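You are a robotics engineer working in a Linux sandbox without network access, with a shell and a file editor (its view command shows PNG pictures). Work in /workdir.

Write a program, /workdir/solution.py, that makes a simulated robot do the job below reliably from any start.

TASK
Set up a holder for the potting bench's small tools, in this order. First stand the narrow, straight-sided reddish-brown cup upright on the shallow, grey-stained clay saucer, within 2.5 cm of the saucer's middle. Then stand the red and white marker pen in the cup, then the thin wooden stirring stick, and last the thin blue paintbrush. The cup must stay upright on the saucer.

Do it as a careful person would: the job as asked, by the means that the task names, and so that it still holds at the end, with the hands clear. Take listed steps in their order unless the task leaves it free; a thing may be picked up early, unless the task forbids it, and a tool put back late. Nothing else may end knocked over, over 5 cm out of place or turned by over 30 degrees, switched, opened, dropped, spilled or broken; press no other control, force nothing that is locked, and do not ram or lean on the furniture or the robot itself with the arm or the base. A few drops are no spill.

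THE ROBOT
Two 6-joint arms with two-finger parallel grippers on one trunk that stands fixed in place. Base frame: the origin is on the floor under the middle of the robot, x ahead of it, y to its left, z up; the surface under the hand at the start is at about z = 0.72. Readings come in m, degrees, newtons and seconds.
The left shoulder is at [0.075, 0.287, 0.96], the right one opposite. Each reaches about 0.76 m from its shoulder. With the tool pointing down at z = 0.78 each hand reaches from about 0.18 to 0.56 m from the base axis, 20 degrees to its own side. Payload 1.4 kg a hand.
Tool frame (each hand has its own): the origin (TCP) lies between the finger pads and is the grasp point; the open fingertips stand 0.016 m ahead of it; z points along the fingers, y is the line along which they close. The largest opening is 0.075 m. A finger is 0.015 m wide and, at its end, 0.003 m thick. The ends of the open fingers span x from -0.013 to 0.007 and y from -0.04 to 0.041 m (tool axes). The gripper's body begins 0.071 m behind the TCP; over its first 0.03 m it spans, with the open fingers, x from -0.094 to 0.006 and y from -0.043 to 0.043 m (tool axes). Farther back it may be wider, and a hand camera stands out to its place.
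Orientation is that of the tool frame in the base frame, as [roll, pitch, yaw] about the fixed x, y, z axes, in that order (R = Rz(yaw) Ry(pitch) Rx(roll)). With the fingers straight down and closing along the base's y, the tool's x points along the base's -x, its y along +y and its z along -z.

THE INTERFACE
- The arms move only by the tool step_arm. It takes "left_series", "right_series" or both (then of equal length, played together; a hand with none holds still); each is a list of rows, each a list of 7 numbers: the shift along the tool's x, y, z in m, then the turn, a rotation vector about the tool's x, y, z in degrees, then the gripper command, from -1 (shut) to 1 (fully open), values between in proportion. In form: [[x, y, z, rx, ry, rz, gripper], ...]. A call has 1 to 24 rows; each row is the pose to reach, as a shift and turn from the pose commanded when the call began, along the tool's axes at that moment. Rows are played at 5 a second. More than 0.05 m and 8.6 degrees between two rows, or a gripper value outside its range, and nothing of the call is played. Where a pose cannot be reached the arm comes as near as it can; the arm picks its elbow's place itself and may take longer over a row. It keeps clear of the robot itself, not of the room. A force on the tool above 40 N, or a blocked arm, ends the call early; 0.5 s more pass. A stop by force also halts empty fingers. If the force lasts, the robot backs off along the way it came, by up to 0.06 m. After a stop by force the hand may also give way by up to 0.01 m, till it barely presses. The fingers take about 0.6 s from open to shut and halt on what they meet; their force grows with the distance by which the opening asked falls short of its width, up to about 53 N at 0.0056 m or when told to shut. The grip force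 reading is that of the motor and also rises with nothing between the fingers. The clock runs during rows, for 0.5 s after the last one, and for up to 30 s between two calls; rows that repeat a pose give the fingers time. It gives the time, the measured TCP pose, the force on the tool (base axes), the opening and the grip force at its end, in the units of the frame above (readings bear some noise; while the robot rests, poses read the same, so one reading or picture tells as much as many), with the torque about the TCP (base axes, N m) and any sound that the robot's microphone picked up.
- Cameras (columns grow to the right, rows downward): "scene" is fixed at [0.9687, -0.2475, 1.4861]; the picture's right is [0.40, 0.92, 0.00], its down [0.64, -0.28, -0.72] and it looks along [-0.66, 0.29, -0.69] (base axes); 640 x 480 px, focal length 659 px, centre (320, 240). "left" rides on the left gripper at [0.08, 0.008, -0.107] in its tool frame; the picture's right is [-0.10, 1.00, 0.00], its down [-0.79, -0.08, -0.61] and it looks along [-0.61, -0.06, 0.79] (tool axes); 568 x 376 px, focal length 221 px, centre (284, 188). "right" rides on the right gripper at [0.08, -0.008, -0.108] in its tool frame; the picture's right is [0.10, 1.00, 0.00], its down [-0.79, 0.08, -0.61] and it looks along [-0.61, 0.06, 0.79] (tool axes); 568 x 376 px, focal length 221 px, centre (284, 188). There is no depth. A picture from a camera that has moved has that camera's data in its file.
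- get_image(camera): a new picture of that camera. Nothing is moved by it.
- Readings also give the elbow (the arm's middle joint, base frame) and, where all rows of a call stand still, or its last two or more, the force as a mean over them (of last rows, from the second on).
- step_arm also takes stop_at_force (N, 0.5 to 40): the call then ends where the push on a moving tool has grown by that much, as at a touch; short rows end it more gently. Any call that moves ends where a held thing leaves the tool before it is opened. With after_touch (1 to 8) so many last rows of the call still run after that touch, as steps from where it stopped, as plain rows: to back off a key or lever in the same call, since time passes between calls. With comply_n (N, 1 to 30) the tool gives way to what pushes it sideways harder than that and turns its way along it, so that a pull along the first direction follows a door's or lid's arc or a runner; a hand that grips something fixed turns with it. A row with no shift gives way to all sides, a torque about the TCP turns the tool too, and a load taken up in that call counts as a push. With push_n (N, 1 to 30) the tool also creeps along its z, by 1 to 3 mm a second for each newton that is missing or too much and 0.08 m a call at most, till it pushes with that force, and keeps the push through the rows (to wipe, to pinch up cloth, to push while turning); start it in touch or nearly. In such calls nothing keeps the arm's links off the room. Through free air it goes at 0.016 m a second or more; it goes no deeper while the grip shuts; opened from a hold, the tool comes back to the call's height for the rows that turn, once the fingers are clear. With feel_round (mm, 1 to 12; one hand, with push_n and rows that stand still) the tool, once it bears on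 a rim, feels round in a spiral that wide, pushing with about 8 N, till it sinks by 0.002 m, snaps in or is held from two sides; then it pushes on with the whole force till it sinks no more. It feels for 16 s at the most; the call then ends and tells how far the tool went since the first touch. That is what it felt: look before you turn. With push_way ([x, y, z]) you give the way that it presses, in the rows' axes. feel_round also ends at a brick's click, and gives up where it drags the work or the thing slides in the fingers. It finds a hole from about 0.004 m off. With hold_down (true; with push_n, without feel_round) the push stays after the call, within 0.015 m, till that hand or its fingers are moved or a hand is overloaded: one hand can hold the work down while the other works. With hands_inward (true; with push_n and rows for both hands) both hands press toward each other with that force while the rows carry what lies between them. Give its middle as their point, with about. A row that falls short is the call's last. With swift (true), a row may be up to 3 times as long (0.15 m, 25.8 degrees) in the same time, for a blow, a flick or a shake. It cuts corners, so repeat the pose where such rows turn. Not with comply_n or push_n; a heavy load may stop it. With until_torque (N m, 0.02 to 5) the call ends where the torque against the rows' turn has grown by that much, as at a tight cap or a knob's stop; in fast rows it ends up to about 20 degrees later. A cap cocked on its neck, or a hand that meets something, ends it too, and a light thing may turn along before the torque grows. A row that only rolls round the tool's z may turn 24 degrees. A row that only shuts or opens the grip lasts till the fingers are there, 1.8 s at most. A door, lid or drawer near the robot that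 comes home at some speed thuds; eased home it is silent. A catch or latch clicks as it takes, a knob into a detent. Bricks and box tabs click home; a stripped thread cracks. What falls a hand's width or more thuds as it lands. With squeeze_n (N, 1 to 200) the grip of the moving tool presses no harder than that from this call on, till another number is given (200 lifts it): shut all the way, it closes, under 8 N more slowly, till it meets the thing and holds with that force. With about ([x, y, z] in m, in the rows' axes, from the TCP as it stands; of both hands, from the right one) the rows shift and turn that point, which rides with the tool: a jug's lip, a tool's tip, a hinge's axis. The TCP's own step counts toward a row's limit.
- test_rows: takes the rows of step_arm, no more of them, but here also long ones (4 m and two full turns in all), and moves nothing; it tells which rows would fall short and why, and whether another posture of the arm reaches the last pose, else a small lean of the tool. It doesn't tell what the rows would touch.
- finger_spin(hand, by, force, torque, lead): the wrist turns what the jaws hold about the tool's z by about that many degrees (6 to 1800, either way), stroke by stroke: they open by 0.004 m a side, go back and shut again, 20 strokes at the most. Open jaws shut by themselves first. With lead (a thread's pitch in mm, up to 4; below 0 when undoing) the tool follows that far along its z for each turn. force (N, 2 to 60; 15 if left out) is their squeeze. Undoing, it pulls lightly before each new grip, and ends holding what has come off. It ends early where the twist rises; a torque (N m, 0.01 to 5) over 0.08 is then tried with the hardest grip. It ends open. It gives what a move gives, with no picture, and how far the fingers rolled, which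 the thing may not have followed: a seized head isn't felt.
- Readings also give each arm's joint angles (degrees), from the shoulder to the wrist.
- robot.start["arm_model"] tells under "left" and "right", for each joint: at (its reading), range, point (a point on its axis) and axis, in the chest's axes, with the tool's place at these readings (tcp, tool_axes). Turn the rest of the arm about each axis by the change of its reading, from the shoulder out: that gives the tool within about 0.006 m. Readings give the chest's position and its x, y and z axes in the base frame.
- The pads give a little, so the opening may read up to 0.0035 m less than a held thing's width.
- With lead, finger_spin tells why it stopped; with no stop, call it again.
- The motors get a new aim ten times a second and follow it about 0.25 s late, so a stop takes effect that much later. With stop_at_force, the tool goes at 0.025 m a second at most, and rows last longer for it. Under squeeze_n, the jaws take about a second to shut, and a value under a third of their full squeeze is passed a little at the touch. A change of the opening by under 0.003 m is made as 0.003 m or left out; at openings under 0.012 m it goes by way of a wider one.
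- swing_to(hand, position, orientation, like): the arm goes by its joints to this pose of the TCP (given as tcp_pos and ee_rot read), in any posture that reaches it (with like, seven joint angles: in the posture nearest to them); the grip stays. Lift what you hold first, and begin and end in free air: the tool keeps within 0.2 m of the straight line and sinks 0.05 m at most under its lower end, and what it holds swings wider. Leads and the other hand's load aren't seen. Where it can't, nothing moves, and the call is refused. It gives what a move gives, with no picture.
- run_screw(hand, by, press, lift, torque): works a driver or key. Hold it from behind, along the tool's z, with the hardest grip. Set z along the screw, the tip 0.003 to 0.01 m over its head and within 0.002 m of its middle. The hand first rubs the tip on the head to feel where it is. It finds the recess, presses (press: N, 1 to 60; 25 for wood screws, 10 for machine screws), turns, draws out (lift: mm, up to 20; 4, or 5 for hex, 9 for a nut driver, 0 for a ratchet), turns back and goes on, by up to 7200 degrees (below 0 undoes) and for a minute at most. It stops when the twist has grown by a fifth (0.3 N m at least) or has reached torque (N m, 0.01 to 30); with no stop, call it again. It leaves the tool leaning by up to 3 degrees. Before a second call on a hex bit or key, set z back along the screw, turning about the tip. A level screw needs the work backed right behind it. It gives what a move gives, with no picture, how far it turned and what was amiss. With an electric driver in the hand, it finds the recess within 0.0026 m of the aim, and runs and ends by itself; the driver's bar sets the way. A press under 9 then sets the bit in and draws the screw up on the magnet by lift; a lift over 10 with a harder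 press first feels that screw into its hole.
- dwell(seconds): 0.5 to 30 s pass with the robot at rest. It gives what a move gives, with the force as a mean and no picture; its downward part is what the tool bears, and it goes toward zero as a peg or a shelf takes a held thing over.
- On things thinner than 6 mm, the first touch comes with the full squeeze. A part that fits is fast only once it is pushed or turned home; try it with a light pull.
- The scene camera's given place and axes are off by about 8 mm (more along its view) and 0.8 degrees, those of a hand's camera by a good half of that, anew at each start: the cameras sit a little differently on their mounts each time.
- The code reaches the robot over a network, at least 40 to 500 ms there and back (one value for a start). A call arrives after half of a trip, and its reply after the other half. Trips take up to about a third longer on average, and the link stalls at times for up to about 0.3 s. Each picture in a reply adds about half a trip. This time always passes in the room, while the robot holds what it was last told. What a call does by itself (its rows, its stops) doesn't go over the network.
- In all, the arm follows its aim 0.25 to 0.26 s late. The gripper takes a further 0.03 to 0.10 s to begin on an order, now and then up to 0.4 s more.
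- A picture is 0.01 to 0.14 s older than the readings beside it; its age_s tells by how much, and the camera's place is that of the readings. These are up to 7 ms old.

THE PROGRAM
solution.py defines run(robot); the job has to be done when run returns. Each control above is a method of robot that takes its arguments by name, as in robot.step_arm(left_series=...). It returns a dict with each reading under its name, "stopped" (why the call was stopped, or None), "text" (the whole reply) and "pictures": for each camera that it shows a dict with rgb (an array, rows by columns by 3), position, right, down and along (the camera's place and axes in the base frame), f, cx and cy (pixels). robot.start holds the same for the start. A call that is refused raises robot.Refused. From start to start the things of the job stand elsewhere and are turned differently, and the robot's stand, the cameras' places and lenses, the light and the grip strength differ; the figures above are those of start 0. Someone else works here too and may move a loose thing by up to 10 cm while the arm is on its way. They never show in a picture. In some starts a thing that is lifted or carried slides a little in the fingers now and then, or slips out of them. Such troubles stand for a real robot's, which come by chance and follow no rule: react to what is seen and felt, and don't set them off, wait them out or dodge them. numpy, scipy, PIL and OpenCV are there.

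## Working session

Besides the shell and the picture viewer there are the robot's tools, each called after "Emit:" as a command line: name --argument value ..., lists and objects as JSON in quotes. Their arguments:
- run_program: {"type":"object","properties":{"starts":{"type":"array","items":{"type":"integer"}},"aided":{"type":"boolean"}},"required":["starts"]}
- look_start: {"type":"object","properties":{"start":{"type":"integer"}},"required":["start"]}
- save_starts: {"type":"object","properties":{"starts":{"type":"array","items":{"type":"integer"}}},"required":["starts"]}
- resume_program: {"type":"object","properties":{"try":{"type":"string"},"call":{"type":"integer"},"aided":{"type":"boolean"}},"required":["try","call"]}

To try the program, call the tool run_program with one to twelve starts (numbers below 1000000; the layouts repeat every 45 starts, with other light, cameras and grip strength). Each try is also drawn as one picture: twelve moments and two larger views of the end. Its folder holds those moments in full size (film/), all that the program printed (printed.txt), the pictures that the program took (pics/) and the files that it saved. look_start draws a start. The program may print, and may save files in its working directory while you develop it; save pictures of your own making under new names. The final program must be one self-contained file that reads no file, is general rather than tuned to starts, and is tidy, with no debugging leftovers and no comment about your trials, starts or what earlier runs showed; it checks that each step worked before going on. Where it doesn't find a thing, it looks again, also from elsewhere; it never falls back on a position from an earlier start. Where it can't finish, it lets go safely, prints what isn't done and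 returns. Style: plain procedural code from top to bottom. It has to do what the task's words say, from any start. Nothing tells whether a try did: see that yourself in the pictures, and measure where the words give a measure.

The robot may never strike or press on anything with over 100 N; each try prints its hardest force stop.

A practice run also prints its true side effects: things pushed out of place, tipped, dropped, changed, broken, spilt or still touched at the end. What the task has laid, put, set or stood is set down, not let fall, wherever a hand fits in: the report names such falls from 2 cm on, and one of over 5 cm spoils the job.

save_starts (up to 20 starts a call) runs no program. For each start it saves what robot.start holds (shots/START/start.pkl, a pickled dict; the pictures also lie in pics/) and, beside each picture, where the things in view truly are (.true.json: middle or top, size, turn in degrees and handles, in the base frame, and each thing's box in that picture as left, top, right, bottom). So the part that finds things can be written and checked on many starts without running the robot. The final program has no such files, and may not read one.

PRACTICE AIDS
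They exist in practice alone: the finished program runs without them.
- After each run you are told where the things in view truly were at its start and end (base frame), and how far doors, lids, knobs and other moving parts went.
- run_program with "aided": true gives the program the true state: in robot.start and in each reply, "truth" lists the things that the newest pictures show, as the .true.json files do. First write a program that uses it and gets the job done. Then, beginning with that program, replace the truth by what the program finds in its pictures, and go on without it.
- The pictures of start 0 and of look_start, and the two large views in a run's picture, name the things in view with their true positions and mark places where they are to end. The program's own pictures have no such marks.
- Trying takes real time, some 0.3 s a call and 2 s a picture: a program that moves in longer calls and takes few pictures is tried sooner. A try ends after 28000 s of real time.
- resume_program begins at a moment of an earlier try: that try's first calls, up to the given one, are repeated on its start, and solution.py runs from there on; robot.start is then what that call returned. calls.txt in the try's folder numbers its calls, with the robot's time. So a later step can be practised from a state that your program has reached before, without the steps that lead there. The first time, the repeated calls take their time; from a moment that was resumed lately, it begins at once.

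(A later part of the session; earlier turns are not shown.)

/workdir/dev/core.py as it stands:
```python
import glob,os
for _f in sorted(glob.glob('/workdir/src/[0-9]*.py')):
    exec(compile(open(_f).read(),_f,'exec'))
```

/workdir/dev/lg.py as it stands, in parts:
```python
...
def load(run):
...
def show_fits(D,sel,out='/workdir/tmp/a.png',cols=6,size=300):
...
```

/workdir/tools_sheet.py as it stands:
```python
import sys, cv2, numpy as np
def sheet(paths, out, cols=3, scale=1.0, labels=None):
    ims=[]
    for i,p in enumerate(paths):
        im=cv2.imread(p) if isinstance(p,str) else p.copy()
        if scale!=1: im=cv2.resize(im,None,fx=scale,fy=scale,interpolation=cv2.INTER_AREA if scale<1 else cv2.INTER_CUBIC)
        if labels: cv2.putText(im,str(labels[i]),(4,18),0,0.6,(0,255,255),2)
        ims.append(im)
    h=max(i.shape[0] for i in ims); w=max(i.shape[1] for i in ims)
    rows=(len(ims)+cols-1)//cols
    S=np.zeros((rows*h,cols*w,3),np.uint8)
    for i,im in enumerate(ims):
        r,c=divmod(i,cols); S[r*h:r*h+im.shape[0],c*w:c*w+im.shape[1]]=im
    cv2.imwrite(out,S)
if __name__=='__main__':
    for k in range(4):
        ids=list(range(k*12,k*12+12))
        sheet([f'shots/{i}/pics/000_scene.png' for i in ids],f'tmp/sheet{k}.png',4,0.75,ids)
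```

```bash
cd /workdir; cat src/60_plan.py
```

```text
# ---------------------------------------------------------------- planning

PLACE = {"cup": "saucer", "marker": "cup", "stick": "cup", "brush": "cup"}
GRIP_AT = {"cup": (0.042, 0.06), "marker": (0.1, 0.124), "stick": (0.125, 0.168), "brush": (0.135, 0.185)}
OPENING = {"cup": FULL_OPENING, "marker": 0.04, "stick": 0.028, "brush": 0.028}
HOVER = {"cup": 0.08, "marker": 0.05, "stick": 0.05, "brush": 0.05}
CLOSE_OVER = {"cup": 0.045, "marker": 0.022, "stick": 0.014, "brush": 0.014}
STAGES = {"saucer": (0.045, 0.024, 0.01), "cup": (CUP_DEPTH + 0.035, CUP_DEPTH + 0.01, CUP_DEPTH - 0.025), "bench": (0.04,)}
FINGERTIP_CORNERS = np.array([[0.006, 0, 0.0145], [-0.005, 0, 0.015]])
LEAST_MARGIN = 0.4


def merit(margin):
    """Flat where a margin is ample and steep where it is not."""
    return -np.exp(-2 * np.maximum(margin, 0)) + 2 * np.minimum(margin, 0) - 0.5 * (margin < LEAST_MARGIN)


def search(score, low, high, tries=3000):
    """The best point of a box by score(points), and its score."""
    low, high = np.array(low, float), np.array(high, float)
    samples = RNG.uniform(low, high, (tries, len(low)))
    found = [climb(lambda x, _: score(np.clip(x, low, high)), x, 0.1 * (high - low), range(9), 100)
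             for x in samples[np.argsort(-in_batches(score, samples, 300))[:2]]]
    x, value = max(found, key=lambda f: f[1])
    return np.clip(x, low, high), value


def margins(w, hand, name, poses, others):
    """The least joint margin and the least room over several poses of each candidate for handling a thing."""
    q = np.stack([inverse(hand, *pose) for pose in poses])
    joints = joint_room(q + w.arms[hand].offset).min(0) / (15 * DEG)
    space = np.full(len(joints), -1.0)
    space[joints > 0] = room(w, hand, q[:, joints > 0], OPENING[name], others, taking=name).min(0).clip(-1)
    return np.stack([joints, space])


def holding_pose(load, foot, axis, across):
    """The tool pose that puts its load there, with the fingers closing along across."""
    R = triad(axis, across) @ np.swapaxes(triad(load.axis, np.array([0.0, 1.0, 0.0])), -1, -2)
    return foot - apply(R, load.foot), R


def grasp(name, thing, plan, x):
    """The load and the tool pose for grips x: place along the thing, tilt toward its foot and spin about it.

    On the plan's side 1 the thing's foot points to the hand's camera, on side -1 away from it.
    """
    along, tilt, spin = x[..., 0, None], x[..., 1, None], x[..., 2, None]
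    axis = np.concatenate([-plan.side * np.cos(tilt), 0 * tilt, -np.sin(tilt)], -1)
    first, depth = np.array([1.0, 0.0, 0.0]), 0 * tilt
    if thing.state != "standing":
        down = np.concatenate([-plan.side * np.sin(tilt), 0 * tilt, np.cos(tilt)], -1)
        tips = (down @ FINGERTIP_CORNERS.T).max(-1, keepdims=True) - 0.003 * (thing.state == "propped")
        first, depth = triad(thing.axis, -UP)[:, 1], np.maximum(tips - SHAPES[name].radius, 0) / np.cos(tilt)
    load = Record(name=name, foot=depth * UP - along * axis, axis=axis, side=plan.side, flip=plan.flip,
                  state="standing" if name == "cup" and thing.axis[2] > 0.7 else "lying")
    approach = np.cos(spin) * first + np.sin(spin) * np.cross(thing.axis, first)
    return load, holding_pose(load, thing.foot, thing.axis, plan.side * np.cross(thing.axis, approach))


def goal_box(name, place):
    """Limits of a goal: a spin, then a spot on the bench or a rod's offsets at the cup's floor and rim."""
    if place == "bench":
        return [-4, 0.25, -0.4], [4, 0.6, 0.4]
    offsets = [CUP_BORE - SHAPES[name].radius] * 4 if place == "cup" else []
    return -np.r_[4, offsets], np.r_[4, offsets]


def goal_on_bench(w, load, y):
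    body, way = SHAPES[load.name], heading(y[..., 0])
    middle = np.concatenate([y[..., 1:], BENCH + 0 * y[..., :1]], -1)
    if load.state == "standing":
        pose = holding_pose(load, middle, UP, way)
    else:
        pose = holding_pose(load, middle + body.radius * UP - body.length / 2 * way, way, load.side * np.cross(UP, way))
    line = middle[..., None, :] + np.linspace(-0.5, 0.5, 7)[:, None] * body.length * way[..., None, :]
    inland = ndimage.map_coordinates(w.open_bench, np.moveaxis(line - MAP[0, 0], -1, 0)[:2] / MAP_STEP, order=1)
    space = np.stack([clearance(w, line, load.name), inland]).min(-1) - body.radius
    return pose, UP, merit(space[0] / 0.07) + 3 * merit(space[1] / 0.05)


def goal_in_cup(w, load, y):
    cup, body = w.things["cup"], SHAPES[load.name]
    at_floor, at_rim = (np.concatenate([y[..., i:i + 2], 0 * y[..., :1]], -1) for i in (1, 3))
    bottom, axis = cup.foot + (CUP_FLOOR + 0.001) * UP + at_floor, unit(CUP_DEPTH * UP + at_rim - at_floor)
    pose = holding_pose(load, bottom + load.flip * body.length * axis, -axis if load.flip else axis, heading(y[..., 0]))
    value = 2 * merit((CUP_BORE - body.radius - np.maximum(norm(at_floor) - 0.004, norm(at_rim))) / 0.01)
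    line = bottom[..., None, :] + np.linspace(0, body.length + 0.05, 40)[:, None] * axis[..., None, :]
    away = unit(cup.foot * [1, 1, 0])
    for name, thing in w.things.items():
        if thing.state == "in cup":
            value = value + 1.5 * merit((distance_to(name, thing, line).min(-1) - body.radius + 0.004) / 0.009)
        elif name in RODS and name != load.name:
            offset = (cup.foot - ends(name, thing).mean(0)) * [1, 1, 0]
            away = away + unit(offset) * np.clip(2.5 - norm(offset) / 0.08, 0, 1)
    return pose, axis / axis[..., 2:], value + 0.3 * np.tanh(axis @ unit(away) / 0.15) * (load.name != RODS[-1])


def goal_poses(w, load, place, y):
    """For goals y: the tool poses at the stages on the way down, at the bottom and backed off, and the merit of that way."""
    if place == "saucer":
        pose, way, value = holding_pose(load, w.things["saucer"].foot + SAUCER_FLOOR * UP, UP, heading(y[..., 0])), UP, 0
    else:
        pose, way, value = (goal_in_cup if place == "cup" else goal_on_bench)(w, load, y)
    p, R = pose
    back = (p - 0.07 * R[..., 2] + 0.015 * UP, R) if place == "cup" else raised(pose, HOVER[load.name])
    return [(p + height * way, R) for height in STAGES[place]], pose, back, value


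def plan_transfer(w, name, place, least=LEAST_MARGIN):
    """The hand, the grip and the goal that leave the most room to take the thing and to set it down, or None."""
    thing, length, plans = w.things[name], SHAPES[name].length, []
    along = np.array((0.36 * length, GRIP_AT[name][1]) if place == "bench" else GRIP_AT[name])
    tilts = (15 * DEG if thing.state == "standing" else -40 * DEG, 90 * DEG if name == "cup" else 40 * DEG)
    spins, level_grip = ((-0.15, 0.15), 15) if thing.state == "lying" else ((-4, 4), 3)
    for hand, side, flip in product(HANDS, (1, -1), (False, True) if name in ("marker", "stick") else (False,)):
        plan, others = Record(hand=hand, side=side, flip=flip, place=place), resting_spheres(OTHER[hand])

        def judge(x):
            load, pose = grasp(name, thing, plan, x)
            stages, down, back, value = goal_poses(w, load, place, x[:, 3:])
            rooms = np.r_[margins(w, hand, name, [pose, raised(pose, HOVER[name])], others),
                          margins(w, hand, name, [stages[0], down, back], others)]
            for tried in w.tried_grips:
                value = value - 0.5 * np.exp(-norm(pose_gap(pose, tried) / np.repeat([0.04, 30 * DEG], 3)) ** 2)
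            return value + merit(rooms).sum(0) - level_grip * pose[1][:, 2, 1] ** 2, rooms.min(0)

        grips = zip(length - along[::-1] if flip else along, tilts, spins)
        x, plan.value = search(lambda x: judge(x)[0], *(np.r_[grip, goal] for grip, goal in zip(grips, goal_box(name, place))))
        plan.grip, plan.goal = x[:3], x[3:]
        if judge(x[None])[1][0] > least:
            plans.append(plan)
    return max(plans, key=lambda plan: plan.value, default=None)


def plan_goal(w, arm, place, last=None):
    """The goal for the load as it now sits in the hand, close to the last goal if there is one."""
    load, others, start = arm.load, resting_spheres(OTHER[arm.hand]), true_pose(arm)[0]

    def judge(y):
        stages, down, back, value = goal_poses(w, load, place, y)
        rooms = margins(w, arm.hand, load.name, [stages[0], down, back], others)
        change = 0 if last is None else 3 * (1 - np.cos(y[:, 0] - last[0])) + norm(y[:, 1:] - last[1:]) ** 2 / 0.05**2
        return value + merit(rooms).sum(0) - change - norm(down[0] - start), rooms.min(0)

    y = search(lambda y: judge(y)[0], *goal_box(load.name, place))[0]
    if judge(y[None])[1][0] < LEAST_MARGIN / 2:
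        raise Trouble(f"the {load.name} cannot be brought to the {place} as it is held")
    return y


def plan_view(w, arm, points, others, unlike):
    """A pose from which the hand's camera shows those points clear of the other arm and unlike other cameras do."""
    middle = points.mean(0)

    def score(q):
        p, R, _ = forward(arm.hand, q)
        lens = p + R @ arm.lens
        seen = (points - lens[:, None]) @ (R @ arm.mount[1])
        u, v = np.moveaxis(arm.focal * seen[..., :2] / np.maximum(seen[..., 2:], 0.02), -1, 0)
        free = np.minimum.reduce([280 - np.abs(u), v + 185, np.interp(np.abs(u), (80, 225), (-50, 65)) - v]).min(1)
        value = merit(np.maximum(free / 35, free / 250)) + merit(joint_room(q + arm.offset) / (15 * DEG))
        value -= 5 * np.maximum(norm(lens - middle), 0.2)
        for camera in unlike:
            value += 1.5 * norm(np.cross(unit((lens - middle)[:, :2] @ np.eye(2, 3)), unit((camera.t - middle) * [1, 1, 0])))
        good = free > -50
        sight = points - lens[good, None]
        to_spheres = others[0] - lens[good, None]
        share = np.clip(sight @ np.swapaxes(to_spheres, 1, 2) / dot(sight, sight)[..., None], 0, 0.85)
        unhidden = (norm(to_spheres[:, None] - share[..., None] * sight[:, :, None]) - others[1]).min((1, 2))
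        value[good] += 6 + 0.5 * merit(unhidden / 0.02 + 0.5) + 2 * merit(room(w, arm.hand, q[good], FULL_OPENING, others) / 2)
        return value

    q = search(score, np.array([-70, -30, 35, -70, -70, -110]) * DEG, np.array([70, 70, 150, 80, 70, 110]) * DEG, 6000)[0]
    return forward(arm.hand, q)[:2]


def has_room(w, arm, pose, least):
    q, others = inverse(arm.hand, *pose), present_spheres(w.arms[OTHER[arm.hand]])
    return joint_room(q) > 0 and room(w, arm.hand, q, max(arm.opening, arm.width), others) > least


def travel(w, arm, pose):
    """Go to a pose by the joints, by way of one or two other postures where things are in the way."""
    start, end = inverse(arm.hand, *true_pose(arm)), inverse(arm.hand, *pose)
    others, opening = present_spheres(w.arms[OTHER[arm.hand]]), max(arm.opening, arm.width)
    share = np.linspace(0, 1, 17)[:, None]
    at_start, at_end = room(w, arm.hand, np.array([start, end]), opening, others, arm.load)
    if not has_room(w, arm, pose, 0):
        raise Trouble(f"there is no room for the {arm.hand} hand")

    def judge(x, gain):
        vias = start + np.array([[1], [2]]) / 3 * (end - start) + x.reshape(-1, 2, 6)
        stops = np.concatenate([np.tile(start, (len(x), 1, 1)), vias, np.tile(end, (len(x), 1, 1))], 1)
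        path = (stops[:, :-1, None] + share * np.diff(stops, axis=1)[:, :, None]).reshape(len(x), -1, 6)
        p = forward(arm.hand, path)[0]
        needed = np.minimum(np.minimum(at_start + gain * norm(p - p[:, :1]), at_end + gain * norm(p - p[:, -1:])) - 0.15, 1.2)
        lack = np.maximum(needed - room(w, arm.hand, path, opening, others, arm.load), 0)
        lack += np.maximum(4 - joint_room(vias).min(1, keepdims=True) / DEG, 0) / 10
        return -lack.max(1) - 3 * lack.mean(1) - 0.1 * norm(x), lack.max(1), stops

    stops = [start, end]
    if judge(np.zeros((1, 12)), 30)[1][0] > 0:
        for spread, gain in ((0.12, 30), (0.25, 30), (0.4, 20), (0.25, 6)):
            x = climb(lambda x, _: judge(x, gain)[0], np.zeros(12), [spread] * 12, range(8), 60)[0]
            _, (lack,), (stops,) = judge(x[None], gain)
            if lack < 0.3:
                break
        else:
            raise Trouble(f"there is no free way for the {arm.hand} hand")
    for first, last in zip(stops, stops[1:]):
        glide(w, arm, forward(arm.hand, first + share * (last - first))[:2], 0.7 if arm.load else 1.0)


def aimed(hand, x, y, z, yaw, pitch, roll):
    """A tool pose: y and the turns are mirrored for the right hand, the pitch is from straight down, in degrees."""
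    side = 1 if hand == "left" else -1
    R = Rotation.from_euler("ZYZ", [side * yaw, 180 - pitch, side * roll], degrees=True).as_matrix()
    return np.array([x, side * y, z]), R


def rest_pose(hand):
    return aimed(hand, 0.2, 0.3, 1.0, 0, 10, 0)


def resting_spheres(hand):
    return arm_spheres(hand, inverse(hand, *rest_pose(hand)), FULL_OPENING)
```

```bash
cd /workdir; cat src/70_job.py
```

```text
# ---------------------------------------------------------------- the job

ORDER = ("cup",) + RODS
SURVEY_POSES = np.array([(0.38, 0.27, 0.99, -30, 25, 15), (0.28, 0.07, 0.97, -40, 5, -25), (0.27, 0.09, 0.96, 10, 35, -10),
                         (0.43, 0.09, 0.97, 15, 10, -45), (0.39, 0.28, 1.0, -20, 15, -90), (0.28, 0.3, 0.97, 10, 30, 45)])
SURVEY_SCATTER = np.array([0.03, 0.04, 0.015, 12, 8, 12])
OFF_MIDDLE = 0.018
LIFT = 0.05
ATTEMPTS = 20


def start_work(robot):
    """The program's state, from the first readings and pictures."""
    w = Record(robot=robot, arms={}, things={}, tried_grips=[], busy="right", calibrated=False,
               scene=make_view("scene", robot.start["pictures"]["scene"]))
    for hand in HANDS:
        p, R = read_pose(robot.start, hand)
        view = make_view(hand, robot.start["pictures"][hand])
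        mount = (view.t - p) @ R, R.T @ view.R
        w.arms[hand] = Record(hand=hand, mount=mount, lens=mount[0], focal=view.f, sights=[], sag=np.zeros(6),
                              offset=np.zeros(6), press=0.002, opening=FULL_OPENING, load=None, way_out=None)
    note_reply(w, robot.start)
    map_obstacles(w, 0)
    for arm in w.arms.values():
        take_aim(w, arm)
    return w


def park(w, arm):
    if norm(true_pose(arm)[0] - rest_pose(arm.hand)[0]) > 0.03:
        travel(w, arm, rest_pose(arm.hand))


def calibrate(w, views):
    """True up the three cameras from a scene view and the hands' views of the bench."""
    scene, hand_views = views[0], views[1:]
    for hand, arm in w.arms.items():
        if not arm.sights:
            raise Trouble(f"the {hand} camera cannot make out the bench")
        arm.lens = find_lens(arm, [view for view in hand_views if view.name == hand])
    w.scene = true_up_scene_camera(w, scene)
    scene.t, scene.R = w.scene.t, w.scene.R
    w.map, w.calibrated = flatten(scene), True
    for arm in w.arms.values():
        arm.sights = []
    for view in hand_views:
        register(w, w.arms[view.name], view)
        if view.exact:
            extend_map(w, view)
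    for hand, arm in w.arms.items():
        q = inverse(hand, *aimed(hand, *SURVEY_POSES[0]))
        arm.offset = motor_angles(arm, forward(hand, q)[:2]) - q


def survey(w, scatter):
    """Look over the bench with all cameras, and find the things and the obstacles."""
    views = look(w, "scene")
    if not w.calibrated:
        w.map = flatten(views[0])
    for hand, arm in w.arms.items():
        arm.opening = FULL_OPENING
        for numbers in SURVEY_POSES + scatter * RNG.uniform(-1, 1, SURVEY_POSES.shape):
            if has_room(w, arm, aimed(hand, *numbers), 1):
                travel(w, arm, aimed(hand, *numbers))
                views += look(w, hand)
        park(w, arm)
    if not w.calibrated:
        calibrate(w, views)
    views += look(w, "scene")
    w.things = {}
    for name in ("saucer",) + ORDER:
        found = find_anywhere(w, name, views)
        if found:
            w.things[name] = found
    bare = bare_bench(views)
    w.open_bench = open_bench(bare)
    if w.open_bench.max() < 0.04:
        raise Trouble("the bench cannot be made out")
    map_obstacles(w, obstacle_heights(w, views, bare))


def check(w, name, views, limit=0.015):
    """Make sure that the views show a thing within the limit of where it was, and note its pose if they settle it."""
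    old, found = w.things[name], find_again(w, name, views)
    if not found:
        old.state = "unseen"
        raise Trouble(f"the {name} is not to be seen where it should be")
    if len(views) > 1 or found.state in ("standing", "lying"):
        w.things[name] = found
    if found.state != "in cup" and norm(ends(name, found) - ends(name, old)).max() > limit:
        raise Trouble(f"the {name} has moved")


def is_done(w, name):
    thing, place = w.things.get(name), w.things.get(PLACE[name])
    if name == "cup":
        return bool(thing and place) and thing.state == "standing" and norm((thing.foot - place.foot)[:2]) < OFF_MIDDLE
    return bool(thing) and thing.state == "in cup"


def take(w, arm, name, plan):
    """Hover over the thing, line up on it by the hand's camera, grip it and lift it."""
    arm.opening = OPENING[name]
    hover = raised(grasp(name, w.things[name], plan, plan.grip)[1], HOVER[name])
    travel(w, arm, hover)
    arm.way_out = hover
    for height in (HOVER[name], CLOSE_OVER[name]):
        check(w, name, look(w, arm.hand, "scene"))
        load, pose = grasp(name, w.things[name], plan, plan.grip)
        if norm(raised(pose, height)[0] - true_pose(arm)[0]) > max(0.004, height / 8):
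            move_straight(w, arm, raised(pose, height), tolerance=0.003)
        if height > CLOSE_OVER[name]:
            move_straight(w, arm, raised(pose, CLOSE_OVER[name]), tolerance=0.003)
    w.tried_grips.append(pose)
    if move_straight(w, arm, raised(pose, -arm.press), pace=0.15, touching=True) > 0.009 + arm.press:
        raise Trouble(f"the fingers do not get down to the {name}")
    set_grip(w, arm, 0)
    if not holds(arm, name):
        arm.press = min(arm.press + 0.002, 0.008)
        raise Trouble(f"the fingers missed the {name}")
    p, R = true_pose(arm)
    load.foot, load.axis = (pose[0] + pose[1] @ load.foot - p) @ R * [1, 0, 1], unit(pose[1] @ load.axis @ R * [1, 0, 1])
    arm.load = load
    w.things = {key: thing for key, thing in w.things.items() if key != name and (name, thing.state) != ("cup", "in cup")}
    lift(w, arm)


def load_pose(arm):
    p, R = true_pose(arm)
    return Record(foot=p + R @ arm.load.foot, axis=R @ arm.load.axis, state="held")


def load_bottom(arm):
    return ends(arm.load.name, load_pose(arm))[:, 2].min()


def find_load(arm, views, rim=BENCH):
    """Note how the load now sits in the hand, from its part above that rim; returns whether the views show it."""
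    p, R = true_pose(arm)
    found = find_close(arm.load.name, views, load_pose(arm), p, R[:, 1], rim + 0.002 - load_bottom(arm))
    if found.quality > SEEN:
        arm.load.foot, arm.load.axis = (found.foot - p) @ R, found.axis @ R
    return found.quality > SEEN


def lift(w, arm):
    """Raise the load clear of the bench, and higher if it is seen to have slid in the fingers."""
    height = load_bottom(arm) + LIFT
    for _ in range(2):
        if load_bottom(arm) < height - 0.02:
            move_straight(w, arm, raised(true_pose(arm), height - load_bottom(arm)), tolerance=0.008)
            arm.way_out = None
            find_load(arm, look(w, "scene", arm.hand))


def lower_end(load, pose):
    return pose[0] + pose[1] @ ends(load.name, load)[int(load.flip)]


def release(w, arm, down, back, state):
    """Lower the load until it stands, let go and back off."""
    name = arm.load.name
    move_straight(w, arm, raised(down, -0.001), pace=0.2, touching=True)
    w.things[name] = thing = load_pose(arm)
    thing.state, arm.load, arm.way_out = state, None, back
    if name == "cup":
        move_straight(w, arm, raised(true_pose(arm), -0.002), touching=True)
    set_grip(w, arm, OPENING[name])
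    move_straight(w, arm, back, touching=True)
    arm.way_out = None


def lay_down(w, arm):
    """Put the load down on an open part of the bench."""
    name, state = arm.load.name, "standing" if arm.load.state == "standing" else "lying"
    (above,), down, back, _ = goal_poses(w, arm.load, "bench", plan_goal(w, arm, "bench"))
    travel(w, arm, above)
    move_straight(w, arm, raised(down, 0.012), tolerance=0.004)
    release(w, arm, down, back, state)
    check(w, name, look(w, arm.hand, "scene"), 0.03)


def watch(w, arm, place, limit=0.015):
    """Look with all three cameras where the place is and how the load now sits in the hand."""
    views = [view for view in look(w, "scene", OTHER[arm.hand], arm.hand) if view.exact or view.name != arm.hand]
    check(w, place, views, limit)
    if not find_load(arm, views, ends(place, w.things[place])[1, 2]):
        raise Trouble(f"the {arm.load.name} cannot be made out in the hand")
    return views


def bring(w, arm, place, goal):
    """Carry the load to above its place and post the other hand where it sees both; returns the goal for the way down."""
    watcher, name = w.arms[OTHER[arm.hand]], arm.load.name
    for _ in range(3):
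        goal = plan_goal(w, arm, place, goal)
        stages, down, back, _ = goal_poses(w, arm.load, place, goal)
        park(w, watcher)
        travel(w, arm, stages[0])
        swept = [arm_spheres(arm.hand, inverse(arm.hand, *pose), OPENING[name]) for pose in stages + [down, back]]
        points = w.things[place].foot + np.outer([SHAPES[place].length / 2, STAGES[place][0] + 0.06], UP)
        travel(w, watcher, plan_view(w, watcher, points, [np.concatenate(part) for part in zip(*swept)], [w.scene]))
        views = watch(w, arm, place, np.inf if place == "saucer" else 0.015)
        for rod in RODS:
            if is_done(w, rod):
                check(w, rod, views)
        goal = plan_goal(w, arm, place, goal)
        above = goal_poses(w, arm.load, place, goal)[0][0]
        if norm(above[0] - true_pose(arm)[0]) < 0.04 and has_room(w, arm, above, 0.5):
            travel(w, arm, above)
            arm.way_out = above
            return goal
    raise Trouble(f"the {name} cannot be brought to the {place}")


def enter(w, arm, place, goal):
    """Line the load up just above the rim of its place, dip it in and make sure that it is inside."""
    load = arm.load
    entry = goal_poses(w, load, place, goal)[0][1]
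    for _ in range(4):
        move_straight(w, arm, entry, pace=0.2, tolerance=0.0025)
        watch(w, arm, place)
        _, entry, inside = goal_poses(w, load, place, goal)[0]
        if norm((lower_end(load, entry) - lower_end(load, true_pose(arm)))[:2]) < (0.004 if place == "cup" else 0.008):
            break
    else:
        raise Trouble(f"the {load.name} cannot be lined up with the {place}")
    depth = lower_end(load, inside)[2]
    move_straight(w, arm, inside, pace=0.2, touching=True)
    watch(w, arm, place)
    end = lower_end(load, true_pose(arm))
    if norm((end - w.things[place].foot)[:2]) > CUP_BORE or end[2] > depth + 0.017:
        raise Trouble(f"the {load.name} did not go into the {place}")


def set_down(w, arm, place, goal):
    """Stand the load in its place, and make sure that it and all that was done before still stand."""
    name = arm.load.name
    goal = bring(w, arm, place, goal)
    enter(w, arm, place, goal)
    release(w, arm, *goal_poses(w, arm.load, place, goal)[1:3], "in cup" if place == "cup" else "standing")
    views = look(w, "scene", OTHER[arm.hand])
    for placed in ORDER[:ORDER.index(name) + 1]:
        check(w, placed, views, 0.03)


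def withdraw(w):
    """Back the working hand out of wherever it is, put down what it holds, and park both hands."""
    arm = w.arms[w.busy]
    if arm.load and not holds(arm, arm.load.name):
        arm.load, arm.way_out = None, arm.way_out or raised(true_pose(arm), 0.03)
    if arm.way_out:
        way_out, arm.way_out = arm.way_out, None
        if not arm.load and not arm.opening:
            set_grip(w, arm, min(arm.width + 0.025, FULL_OPENING))
        move_straight(w, arm, way_out, touching=True)
    park(w, w.arms[OTHER[arm.hand]])
    if arm.load:
        lay_down(w, arm)
    park(w, arm)


def let_go(w):
    """Lower a load that has found no place until it or the hand is about to touch something, and release it there."""
    arm = w.arms[w.busy]
    pose, others = true_pose(arm), present_spheres(w.arms[OTHER[arm.hand]])
    drops = np.arange(0, 0.4, 0.003)
    q = inverse(arm.hand, pose[0] - np.outer(drops, UP), pose[1])
    free = (room(w, arm.hand, q, arm.width, others, arm.load) > -0.7) & (joint_room(q) > 0)
    release(w, arm, raised(pose, -drops[np.argmin(free)]), pose, "unseen")


def do_step(w, name, least):
    """Bring a thing to its place or, if no grip serves for that, lay it down in the open. Then look over all things."""
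    for needed in (name, PLACE[name]):
        if needed not in w.things:
            raise Trouble(f"the {needed} is nowhere to be seen")
    plan = plan_transfer(w, name, PLACE[name], least) or plan_transfer(w, name, "bench") or plan_transfer(w, name, PLACE[name])
    if not plan:
        raise Trouble(f"no grip on the {name} is within reach and clear of other things")
    w.busy = plan.hand
    take(w, w.arms[plan.hand], name, plan)
    if plan.place != "bench":
        set_down(w, w.arms[plan.hand], plan.place, plan.goal)
    withdraw(w)
    views = look(w, "scene")
    for other in list(w.things):
        check(w, other, views)


def do_job(w, attempt):
    survey(w, SURVEY_SCATTER * (attempt > 0))
    for name in ORDER:
        for least in (0.65, LEAST_MARGIN, LEAST_MARGIN):
            if not is_done(w, name):
                do_step(w, name, least)
        if not all(is_done(w, placed) for placed in ORDER[:ORDER.index(name) + 1]):
            raise Trouble(f"the step with the {name} has not worked")


def run(robot):
    w = start_work(robot)
    for attempt in range(ATTEMPTS + 3):
        try:
            if attempt > ATTEMPTS and w.arms[w.busy].load:
                let_go(w)
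            withdraw(w)
            if attempt < ATTEMPTS:
                do_job(w, attempt)
            break
        except (Trouble, robot.Refused) as trouble:
            print(f"Interrupted: {trouble}.")
    undone = [name for name in ORDER if not is_done(w, name)]
    print(f"Not in place: {', '.join(undone)}." if undone else "The cup stands on the saucer with the three tools in it.")
```

```bash
cd /workdir; cat dev/lg.py; cat dev/hook.py; cat dev/brief.sh; cat dev/build.sh; ls runs | tail -12
```

```text
import sys; sys.path.insert(0,'/workdir/dev'); sys.path.insert(0,'/workdir')
from core import *
import pickle,glob
from tools_sheet import sheet
np.set_printoptions(suppress=True,linewidth=220,precision=2)
def load(run):
    d=run if '/' in run else sorted(glob.glob(f'/workdir/runs/{run}*'))[-1]
    f=open(d+'/log.pkl','rb'); x=pickle.load(f)
    if isinstance(x,dict): return x
    D=dict(log=[],fits=[],solid=[])
    while True:
        D[{'call':'log','fit':'fits','solid':'solid'}[x[0]]].append(x[1])
        try: x=pickle.load(f)
        except Exception: return D
def pic(D,call,cam):
    p=D['log'][call][2]['pictures'][cam]; return dict(p,rgb=cv2.imdecode(p['rgb'],1))
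def view_of(D,v):
    x=make_view(v['name'],pic(D,v['call'],v['name'])); x.t,x.R,x.call=v['t'],v['R'],v['call']; x.rgb=pic(D,v['call'],v['name'])['rgb']; return x
def overlay(view,name,foot,axis,size=300,col=(0,255,0),img=None):
    b=SHAPES[name]; c=foot+axis*b.length/2; uv=project(view,c); dist=max(((c-view.t)@view.R)[2],0.03)
    half=min(max(b.length,2*b.radius)*0.75*view.f/dist,260); s=size/(2*half)
    M=np.array([[s,0,size/2-s*uv[0]],[0,s,size/2-s*uv[1]]]); im=cv2.warpAffine(np.ascontiguousarray(view.rgb[...,::-1]) if img is None else img,M,(size,size),flags=cv2.INTER_CUBIC)
    T=triad(axis,np.array([0.3,0.5,0.1]))
    for h in (0,b.length):
        P=foot+h*axis+b.radius*(heading(np.arange(0,6.28,0.3 if b.radius>0.02 else 1.0))@T[:,[1,2,0]].T)
        for u in project(view,P): cv2.circle(im,tuple((M@np.r_[u,1]).round().astype(int).clip(-9999,9999).tolist()),1,col,-1)
    return im
def show_fits(D,sel,out='/workdir/tmp/a.png',cols=6,size=300):
    ims=[];lab=[]
    for f in D['fits']:
        if sel(f):
            for v in f['views']:
                x=view_of(D,v); ims.append(overlay(x,f['name'],f['foot'],f['axis'],size))
                q=outline_score(f['name'],f['foot'][None],f['axis'][None],x,0,0.078 if f['state']=='in cup' else 0)[0]
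                lab.append(f"{f['n']} {f['name'][:3]} {f['state'][:4]} {v['name'][0]} {q:.2f}")
    sheet(ims,out,cols,1,lab)
def joints(D,a,b):
    aim={}; prev={}
    for n,(k,kw,r) in enumerate(D['log']):
        if k=='get_image': continue
        q={h:inverse(h,*read_pose(r,h)) for h in HANDS}
        if k=='swing_to': aim[kw['hand']]=(np.array(kw['position']),Rotation.from_euler('xyz',kw['orientation'],degrees=True).as_matrix())
        if k=='step_arm':
            h=[x for x in HANDS if x+'_series' in kw][0]; rows=np.array(kw[h+'_series']); p,R=aim[h]; a0=inverse(h,p,R)
            aim[h]=(p+R@rows[-1,:3],R@turn(rows[-1,3:6]*DEG)); a1=inverse(h,*aim[h])
            if a<=n<=b: print(n,h[0],len(rows),'daim',(a1-a0)/DEG,'dq',(q[h]-prev[h])/DEG,'lag',(a1-q[h])/DEG)
        prev=q


# ================================================================ development hooks
import pickle as _pickle, time as _time, traceback as _traceback
np.set_printoptions(suppress=True, linewidth=200, precision=1)
_NM = {'cup': 'stick cup', 'saucer': 'clay saucer', 'marker': 'marker pen', 'stick': 'stirring stick', 'brush': 'art brush'}
_D = Record(log=[], truth={}, n=0, fits=[], w=None, t=0.0, save=True)


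_D.file = open('log.pkl', 'wb')


import builtins as _builtins
_D.text = open('dev.txt', 'w')


def print(*a):
    _builtins.print(*a, file=_D.text, flush=True)
    if not str(a[0]).startswith((' ', 'PLAN')): _builtins.print(f'[{_D.n}]', *a)


def _put(kind, x):
    _pickle.dump((kind, x), _D.file); _D.file.flush()


class _Proxy:
    def __init__(self, robot):
        self.robot, self.Refused = robot, robot.Refused
        self.start = robot.start
        _put('call', ('start', {}, _pack(robot.start)))
        self._truth(robot.start)

    def _truth(self, r):
        t = r.get('truth')
        if isinstance(t, dict): t = t.get('things')
        for x in t or []:
            o = _D.truth.get(x['name'])
            if o and 'centre' in x and x['name'] != getattr(_D, 'held', 0):
                d = np.linalg.norm(np.array(x['centre']) - o['centre'])
                if d > 0.012: print(f"   TRUTH [{_D.n}] {x['name']} moved {d * 1000:.0f} to {x['centre']} tilt {x.get('tilt')}")
            _D.truth[x['name']] = x

    def __getattr__(self, k):
        def call(**kw):
            r = getattr(self.robot, k)(**kw)
            _D.n += 1; _D.t = r.get('time', _D.t)
            _put('call', (k, kw, _pack(r)))
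            self._truth(r)
            if r.get('stopped'): print('   STOPPED', _D.n, r['stopped'])
            return r
        return call


def _pack(r):
    r = {k: v for k, v in r.items() if k not in ('arm_model',)}
    r['pictures'] = {c: dict(p, rgb=cv2.imencode('.png', p['rgb'])[1]) for c, p in (r.get('pictures') or {}).items()}
    return r


def _wrap(name, after):
    f = globals()[name]
    def g(*a, **k):
        t = _time.time(); r = f(*a, **k); after(r, _time.time() - t, *a, **k); return r
    globals()[name] = g


def _on_fit(r, dt, name, state, views, *a, **k):
    c = r.foot + r.axis * SHAPES[name].length / 2
    t = _D.truth.get(_NM[name]); e = ''
    if t: e = f" err{(c - t['centre']) * 1000} tilt {np.degrees(np.arccos(abs(r.axis[2]))):.0f}/{t.get('tilt')}"
    print(f"   [{_D.n}] fit {name} {state} q{r.quality:.2f} tot{r.total:.2f} c{c * 1000} az{azimuth(r.axis) / DEG:.0f} el{np.arcsin(r.axis[2]) / DEG:.0f}{e} {dt:.1f}s")
    _put('fit', dict(n=_D.n, name=name, state=state, foot=r.foot, axis=r.axis, q=r.quality, truth=t,
                        views=[dict(name=v.name, t=v.t, R=v.R, call=getattr(v, 'call', 0)) for v in views]))


def _on_view(r, dt, name, picture):
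    r.call = _D.n


def _on_register(r, dt, w, arm, view):
    print(f"   [{view.call}] view {arm.hand} exact={view.exact} n={len(getattr(view, 'points', []))}",
          *((view.gap[:3] * 1000, view.gap[3:] / DEG, 'news', (view.gap - _D.guess)[:3] * 1000) if view.exact else ()))


_register = register
def register(w, arm, view):
    _D.guess = expected_gap(arm, view.q); _register(w, arm, view)


def _on_move(r, dt, w, arm, pose, *a, **k):
    g = pose_gap(true_pose(arm), pose)
    print(f"   [{_D.n}] t={_D.t:.0f} at {arm.hand} {pose[0] * 1000} q{(arm.q / DEG).round().astype(int)} err{g[:3] * 1000} {norm(g[3:]) / DEG:.1f}deg F{np.array(w.reply[arm.hand + '_wrist_force'])} w{arm.width * 1000:.1f} {dt:.1f}s")


def _on_plan(p, dt, w, name, place, *a):
    print(f"PLAN {name} to {place} " + (f"{p.hand} side{p.side} flip{p.flip} v{p.value:.2f} s{p.grip[0] * 1000:.0f} tilt{p.grip[1] / DEG:.0f} spin{p.grip[2] / DEG:.0f} goal{p.goal[0] / DEG:.0f}{p.goal[1:] * 1000} {dt:.1f}s" if p else 'none'))


_wrap('fit', _on_fit); _wrap('make_view', _on_view); _wrap('register', _on_register)
_wrap('move_straight', _on_move); _wrap('travel', _on_move); _wrap('plan_transfer', _on_plan)
_wrap('plan_goal', lambda y, dt, *a: print(f"   goal {y[0] / DEG:.0f}{y[1:] * 1000} {dt:.1f}s"))
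_wrap('set_grip', lambda r, dt, w, arm, o: print(f"   [{_D.n}] grip {arm.hand} {o * 1000:.0f} -> {arm.width * 1000:.1f} {w.reply[arm.hand + '_grasp_force']}N"))
_wrap('find_load', lambda r, dt, arm, *a: print(f"   load foot{arm.load.foot * 1000} axis{arm.load.axis * 100}"))
_wrap('find_lens', lambda r, dt, arm, v: print(f"   lens {(r - arm.mount[0]) * 1000}"))
_wrap('true_up_scene_camera', lambda r, dt, w, s: print(f"   scene {(r.t - s.t) * 1000} {(rotvec(r.R @ s.R.T) / DEG).round(2).tolist()}"))
_wrap('map_obstacles', lambda r, dt, w, *a: _put('solid', np.packbits(w.distances < 0)))
_wrap('start_work', lambda r, dt, *a: setattr(_D, 'w', r))
_run = run


def run(robot):
    t = _time.time()
    try:
        _run(_Proxy(robot))
    except Exception:
        print(_traceback.format_exc())
    import resource
    print(f'END calls {_D.n} sim {_D.t:.0f}s real {_time.time() - t:.0f}s cpu {_time.process_time():.0f}s peak {resource.getrusage(0).ru_maxrss / 1000:.0f}MB')
#!/bin/bash
# brief.sh run from to : dev.txt between two call numbers, without survey noise
awk -v a=$2 -v b=$3 'match($0,/\[[0-9]+\]/){n=substr($0,RSTART+1,RLENGTH-2)+0} n>=a&&n<=b' /workdir/runs/$1/dev.txt | grep -vE "${4:-^NOTHING}" | sed -E 's/^ +//; s/ +/ /g; s/\[ /[/g; s/ [0-9.]+s$//' | awk '{k=$1 $2 $3 $4; if($2=="fit"&&k==p)next; p=k; print}' | cut -c1-150
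#!/bin/bash
cd /workdir; cat src/[0-9]*.py > solution.py
if [ "$1" != final ]; then cat dev/hook.py >> solution.py; fi
python3 -c "import ast;ast.parse(open('solution.py').read())" && wc -l solution.py
009_start121
009_start123
009_start127
009_start97
010_start100
010_start102
010_start103
010_start107
010_start109
010_start110
010_start93
010_start97
```

```bash
cd /workdir; grep -h -n "find_close cup\|find_close.*cup" runs/010_*/dev.txt | head -60; sed -n 1,5p runs/010_start103/dev.txt
```

```text
   [3] t=5 at left [ 200.  300. 1000.] q[  0 -29 120  77   0   0] err[4.3 0.1 2.1] 1.7deg F[ 1.9 -0.6  1.6] w75.0 3.1s
   [4] t=8 at right [ 200. -300. 1000.] q[  0 -29 120  78   0   0] err[-1.1 -1.6  1.3] 0.7deg F[1.1 1.4 1.2] w75.0 3.3s
   [6] t=12 at left [380. 270. 990.] q[ -5  -2 106  55 -10  38] err[-3.7  0.3 -5.2] 1.5deg F[-2.4  1.2 -1.6] w75.0 3.4s
   [7] view left exact=True n=998 [-1.  -7.6 19.6] [-0.3 -6.1  2.5] news [-1.  -7.6 19.6]
   [8] t=16 at left [280.  70. 970.] q[-39  18  88  76  -1 -21] err[ 0.1  0.7 -1.2] 0.6deg F[-2.8  2.3 -1.8] w75.0 3.8s
```

```bash
cd /workdir; for d in runs/010_* runs/009_*; do echo $d; grep -A1 "fit cup held" $d/dev.txt | grep -v '^--' | sed -E 's/^ +//; s/ +/ /g; s/\[ /[/g; s/ [0-9.]+s$//' | paste - - | cut -c1-170 | head -8; done 2>/dev/null | head -110
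```

```text
runs/010_start100
[45] fit cup held q0.35 tot0.69 c[582.3 -254.2 807.1] az-4 el88 err[1.3 -1.2 0.1] tilt 2/1	load foot[35.5 -1. 44.7] axis[-62.1 0.9 -78.4]
[52] fit cup held q0.35 tot0.56 c[479.7 -35.7 808. ] az175 el89 err[4.7 0.3 -1. ] tilt 1/1	load foot[33.5 -1.2 47.7] axis[-60.2 0.9 -79.9]
[57] fit cup held q0.32 tot0.48 c[476.2 -33.2 791.8] az-131 el88 err[4.2 0.8 -0.2] tilt 2/1	load foot[32.1 -0.8 47.4] axis[-57.5 -0.3 -81.8]
[61] fit cup held q0.34 tot0.47 c[475. -34.9 774.7] az134 el90 err[3. 0.1 -0.3] tilt 0/2	load foot[32.4 -0.8 47.1] axis[-57.3 -0.2 -82. ]
runs/010_start102
[47] fit cup held q0.45 tot0.62 c[691.7 -99.4 801.4] az-173 el89 err[-0.3 0.6 -0.6] tilt 1/1	load foot[44.1 1.7 35.9] axis[-77.7 -0.1 -62.9]
[52] fit cup held q0.51 tot0.82 c[524.9 165.2 806.8] az-112 el89 err[0.9 1.2 -1.2] tilt 1/2	load foot[42.6 2.1 38.4] axis[-75.7 -1.3 -65.3]
[58] fit cup held q0.55 tot0.83 c[524.9 165.1 789.6] az104 el88 err[2.9 0.1 -1.4] tilt 2/3	load foot[44.4 -1.2 36.4] axis[-77.2 1.3 -63.6]
[62] fit cup held q0.54 tot0.84 c[524.5 169.7 777.5] az-156 el90 err[2.5 -0.3 -0.5] tilt 0/1	load foot[43.9 -1.2 36.6] axis[-76.7 1.3 -64.1]
runs/010_start103
[47] fit cup held q0.31 tot0.34 c[711.7 -10.2 808.5] az-156 el69 err[9.7 2.8 5.5] tilt 21/0	load foot[36.2 0.3 43.1] axis[-62.3 -0.5 -78.2]
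[53] fit cup held q0.29 tot0.47 c[519.4 92.3 807.1] az-128 el81 err[6.4 9.3 1.1] tilt 9/21	load foot[30.9 1.9 47.5] axis[-49.6 -0.1 -86.8]
[107] fit cup held q0.33 tot0.53 c[564.7 -131.6 806.7] az-2 el85 err[1.7 -0.6 1.7] tilt 5/0	load foot[40.8 -0.9 37. ] axis[-74.3 0.9 -66.9]
[114] fit cup held q0.24 tot0.45 c[522.1 93.5 807.8] az-133 el84 err[4.1 1.5 -0.2] tilt 6/7	load foot[37.7 -0.6 44.7] axis[-67.2 0.7 -74. ]
[119] fit cup held q0.29 tot0.50 c[518.4 91. 791.1] az99 el89 err[4.4 1. -0.9] tilt 1/2	load foot[38.3 -0.9 43.8] axis[-67.8 1.2 -73.5]
[123] fit cup held q0.35 tot0.47 c[518.5 92.6 775.8] az-147 el89 err[3.5 1.6 -0.2] tilt 1/2	load foot[37.7 -0.6 44.2] axis[-66.5 1.2 -74.7]
runs/010_start107
[45] fit cup held q0.41 tot0.65 c[540.6 203.6 809.9] az12 el84 err[2.6 -2.4 0.9] tilt 6/0	load foot[38.8 -1.5 42.5] axis[-72.4 -0.4 -68.9]
[51] fit cup held q0.34 tot0.86 c[534.6 -23.4 809.8] az151 el84 err[0.6 -1.4 -0.2] tilt 6/6	load foot[39. 1.6 45. ] axis[-65.2 -1. -75.8]
[56] fit cup held q0.51 tot1.23 c[533.5 -27.6 788.9] az-122 el89 err[0.5 -0.6 -0.1] tilt 1/0	load foot[39.2 1.9 44.6] axis[-64.9 -1.9 -76. ]
[60] fit cup held q0.52 tot1.13 c[532.5 -27.5 774.8] az-59 el89 err[-0.5 0.5 -0.2] tilt 1/1	load foot[40.4 2.4 42.9] axis[-66.4 -2.3 -74.8]
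runs/010_start109
[46] fit cup held q0.56 tot0.70 c[699.8 -23.8 800.3] az39 el89 err[0.8 0.2 -0.7] tilt 1/1	load foot[49. -0.4 31.2] axis[-84. 0.3 -54.3]
[52] fit cup held q0.48 tot0.80 c[512.7 -50.2 810.1] az-166 el87 err[2.7 0.8 0.1] tilt 3/0	load foot[45.7 0.1 33.7] axis[-81.2 -0.4 -58.3]
[57] fit cup held q0.52 tot0.76 c[513.3 -45.5 791.2] az-83 el89 err[2.3 2.5 -0.8] tilt 1/3	load foot[46.8 3. 33.5] axis[-81.4 -2.5 -58. ]
[61] fit cup held q0.60 tot0.85 c[509.9 -49.9 774.2] az1 el88 err[0.9 2.1 -0.8] tilt 2/3	load foot[47.6 2.9 32. ] axis[-82.7 -2.7 -56.2]
runs/010_start110
[46] fit cup held q0.30 tot0.37 c[714.3 -39. 813.5] az-156 el81 err[4.3 3. 9.5] tilt 9/1	load foot[39.6 0.3 35. ] axis[-75.9 -0.4 -65.1]
[52] fit cup held q0.22 tot0.53 c[565.8 26.4 808.5] az34 el89 err[4.8 5.4 8.5] tilt 1/9	load foot[39.7 0.4 33.4] axis[-76.7 -0.1 -64.2]
[58] fit cup held q0.22 tot0.45 c[561.8 23.1 780.7] az35 el81 err[0.8 0.1 -1.3] tilt 9/8	load foot[54.8 -1.3 29.7] axis[-86.3 0.4 -50.5]
[63] fit cup held q0.28 tot0.48 c[564.3 25.8 788.9] az52 el88 err[0.3 -0.2 1.9] tilt 2/1	load foot[54. -2.4 27.1] axis[-87.6 1.5 -48.2]
[67] fit cup held q0.35 tot0.67 c[563.3 28.4 776.3] az30 el86 err[-1.7 0.4 0.3] tilt 4/3	load foot[56.6 -0.7 24.1] axis[-90.6 1.3 -42.4]
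runs/010_start93
[46] fit cup held q0.49 tot0.69 c[627.6 -0.3 809.9] az90 el89 err[5.6 -3.3 4.9] tilt 1/0	load foot[39. -1.8 37.8] axis[-73.6 1.1 -67.7]
[52] fit cup held q0.22 tot0.53 c[542.6 172.4 807.5] az-159 el81 err[7.6 -0.6 1.5] tilt 9/0	load foot[39. -1.8 37.8] axis[-73.6 1.1 -67.7]
[106] fit cup held q0.39 tot0.59 c[294.6 -101.5 809.3] az-106 el88 err[2.6 -1.5 0.3] tilt 2/0	load foot[32.4 -0.2 42.6] axis[-60.5 -0.7 -79.6]
[113] fit cup held q0.31 tot0.76 c[538.1 173.3 809.6] az177 el86 err[3.1 -1.7 -0.4] tilt 4/2	load foot[29.5 -1.4 45.2] axis[-55.2 -0.8 -83.4]
[118] fit cup held q0.33 tot0.78 c[538.8 175.9 790.9] az163 el89 err[3.8 -2.1 -0.1] tilt 1/1	load foot[29.3 -1.4 45.5] axis[-54.6 -0.4 -83.7]
[122] fit cup held q0.32 tot0.79 c[539.3 176.5 776. ] az168 el89 err[4.3 -1.5 -1. ] tilt 1/1	load foot[28.3 -1. 46.4] axis[-54.3 -0.4 -84. ]
runs/010_start97
[78] fit cup held q0.43 tot0.79 c[569.9 -228.2 806.2] az105 el89 err[2.9 0.8 -0.8] tilt 1/0	load foot[31.9 0.5 46.4] axis[-57.1 0.3 -82.1]
[84] fit cup held q0.54 tot1.02 c[523.3 -75.5 809.3] az40 el86 err[0.3 -0.5 0.3] tilt 4/1	load foot[35. -0.9 42.4] axis[-61.7 0.8 -78.7]
[90] fit cup held q0.56 tot0.94 c[526.3 -70.1 791.1] az-170 el89 err[0.3 -0.1 0.1] tilt 1/3	load foot[35.7 -0.6 42.7] axis[-61.5 0.9 -78.8]
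[94] fit cup held q0.61 tot1.03 c[524.4 -70.7 774.7] az-152 el89 err[-0.6 0.3 -0.3] tilt 1/3	load foot[35. -0.1 43.1] axis[-59.9 0.7 -80.1]
runs/009_start103
[253] fit cup held q0.27 tot0.39 c[503. 78. 760.4] az-30 el86 err[18. -23. -10.6] tilt 4/22	load foot[53.2 -0.5 79.8] axis[-53.3 -0.7 -84.6]
runs/009_start107
[49] fit cup held q0.33 tot0.73 c[527.1 -15. 801.2] az-63 el88 err[-1.9 4. -0.8] tilt 2/2	load foot[38.9 0.5 43.2] axis[-64.3 -0.9 -76.6]
[54] fit cup held q0.36 tot0.74 c[533.2 -27.2 789.6] az-65 el89 err[-1.8 2.8 -0.4] tilt 1/0	load foot[38. -0.8 43.8] axis[-64.6 -1.2 -76.4]
[58] fit cup held q0.36 tot0.88 c[531. -27.9 773.9] az87 el90 err[-1. 2.1 -0.1] tilt 0/1	load foot[37.5 -1.4 44.3] axis[-64.3 -0.5 -76.6]
runs/009_start109
runs/009_start117
[52] fit cup held q0.32 tot0.65 c[475.7 154.6 806.4] az126 el87 err[-2.3 -1.4 -1.6] tilt 3/2	load foot[32.5 1.5 44.2] axis[-62.3 0.3 -78.2]
[57] fit cup held q0.32 tot0.86 c[476.3 155. 788.2] az27 el89 err[-2.7 -3. -0.8] tilt 1/2	load foot[32.1 0.3 44.5] axis[-62.4 1.3 -78.1]
[61] fit cup held q0.39 tot0.90 c[473.8 157.1 777.8] az-49 el85 err[-5.2 -0.9 0.8] tilt 5/1	load foot[35.8 0.1 39. ] axis[-69.4 1.8 -72. ]
runs/009_start121
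[47] fit cup held q0.45 tot0.79 c[485.3 12. 799.6] az83 el89 err[8.3 -8. -1.4] tilt 1/1	load foot[34.2 -2.7 46. ] axis[-63.1 1. -77.6]
[52] fit cup held q0.40 tot0.79 c[482.7 18.9 791.4] az37 el86 err[5.7 -8.1 -0.6] tilt 4/1	load foot[37.2 -0.7 41.6] axis[-68. 1.2 -73.3]
[56] fit cup held q0.41 tot0.84 c[487.2 20.3 773.5] az-138 el85 err[8.2 -7.7 -1.5] tilt 5/3	load foot[34.2 -1.7 46.1] axis[-62.2 -0.1 -78.3]
runs/009_start123
[49] fit cup held q0.58 tot0.74 c[526. -59.6 800.8] az27 el89 err[2. 0.4 -3.2] tilt 1/0	load foot[43.8 -2.3 37.1] axis[-79.8 0.1 -60.3]
[55] fit cup held q0.55 tot0.81 c[527.3 -55. 790.5] az-145 el88 err[3.3 2. -2.5] tilt 2/1	load foot[40.7 -2.5 39.2] axis[-77.7 0.7 -63. ]
[59] fit cup held q0.63 tot0.77 c[522.8 -56.8 772.5] az44 el87 err[0.8 0.2 -3.5] tilt 3/1	load foot[44.6 -1.4 36.2] axis[-80.7 0.1 -59.1]
runs/009_start127
[54] fit cup held q0.31 tot0.63 c[456.2 -280.6 809.7] az108 el88 err[-3.8 1.4 1.7] tilt 2/1	load foot[32.1 -0.7 31. ] axis[-68.3 1.6 -73.1]
[59] fit cup held q0.40 tot0.84 c[462.7 -273.2 785.2] az-133 el87 err[-2.3 1.8 -0.8] tilt 3/0	load foot[30.3 -1. 36.3] axis[-63.7 1.1 -77.1]
[63] fit cup held q0.28 tot0.53 c[460. -275.4 781.3] az45 el87 err[-1. 1.6 5.3] tilt 3/3	load foot[28.1 -2.5 30.6] axis[-68.4 1.7 -73. ]
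runs/009_start97
[86] fit cup held q0.56 tot0.78 c[506.5 -63.9 805.8] az32 el84 err[-12.5 10.1 1.8] tilt 6/1	load foot[39. -3.4 35.7] axis[-71. 2.4 -70.4]
[91] fit cup held q0.46 tot0.74 c[512.9 -57.4 787.5] az-163 el83 err[-12.1 10.6 -1.5] tilt 7/5	load foot[37. -2.9 41.4] axis[-61.7 2.1 -78.6]
[95] fit cup held q0.60 tot0.95 c[511.7 -55.6 778.1] az20 el82 err[-14.3 8.4 1.1] tilt 8/2	load foot[41.9 -4.3 33.6] axis[-72.6 3.2 -68.7]
```

```bash
cd /workdir; cat > tmp/s.py <<'E'
import sys; sys.path.insert(0,'/workdir/dev')
from lg import *
D=load('010_start103'); show_fits(D,lambda f:f['name']=='cup' and f['state']=='held' and f['n']<60,out='/workdir/tmp/a.png',cols=5,size=320)
D=load('010_start93'); show_fits(D,lambda f:f['name']=='cup' and f['state']=='held' and f['n']<55,out='/workdir/tmp/b.png',cols=5,size=320)
E
cat dev/core.py | head -20; python3 tmp/s.py
```

```text
import glob,os
for _f in sorted(glob.glob('/workdir/src/[0-9]*.py')):
    exec(compile(open(_f).read(),_f,'exec'))
```

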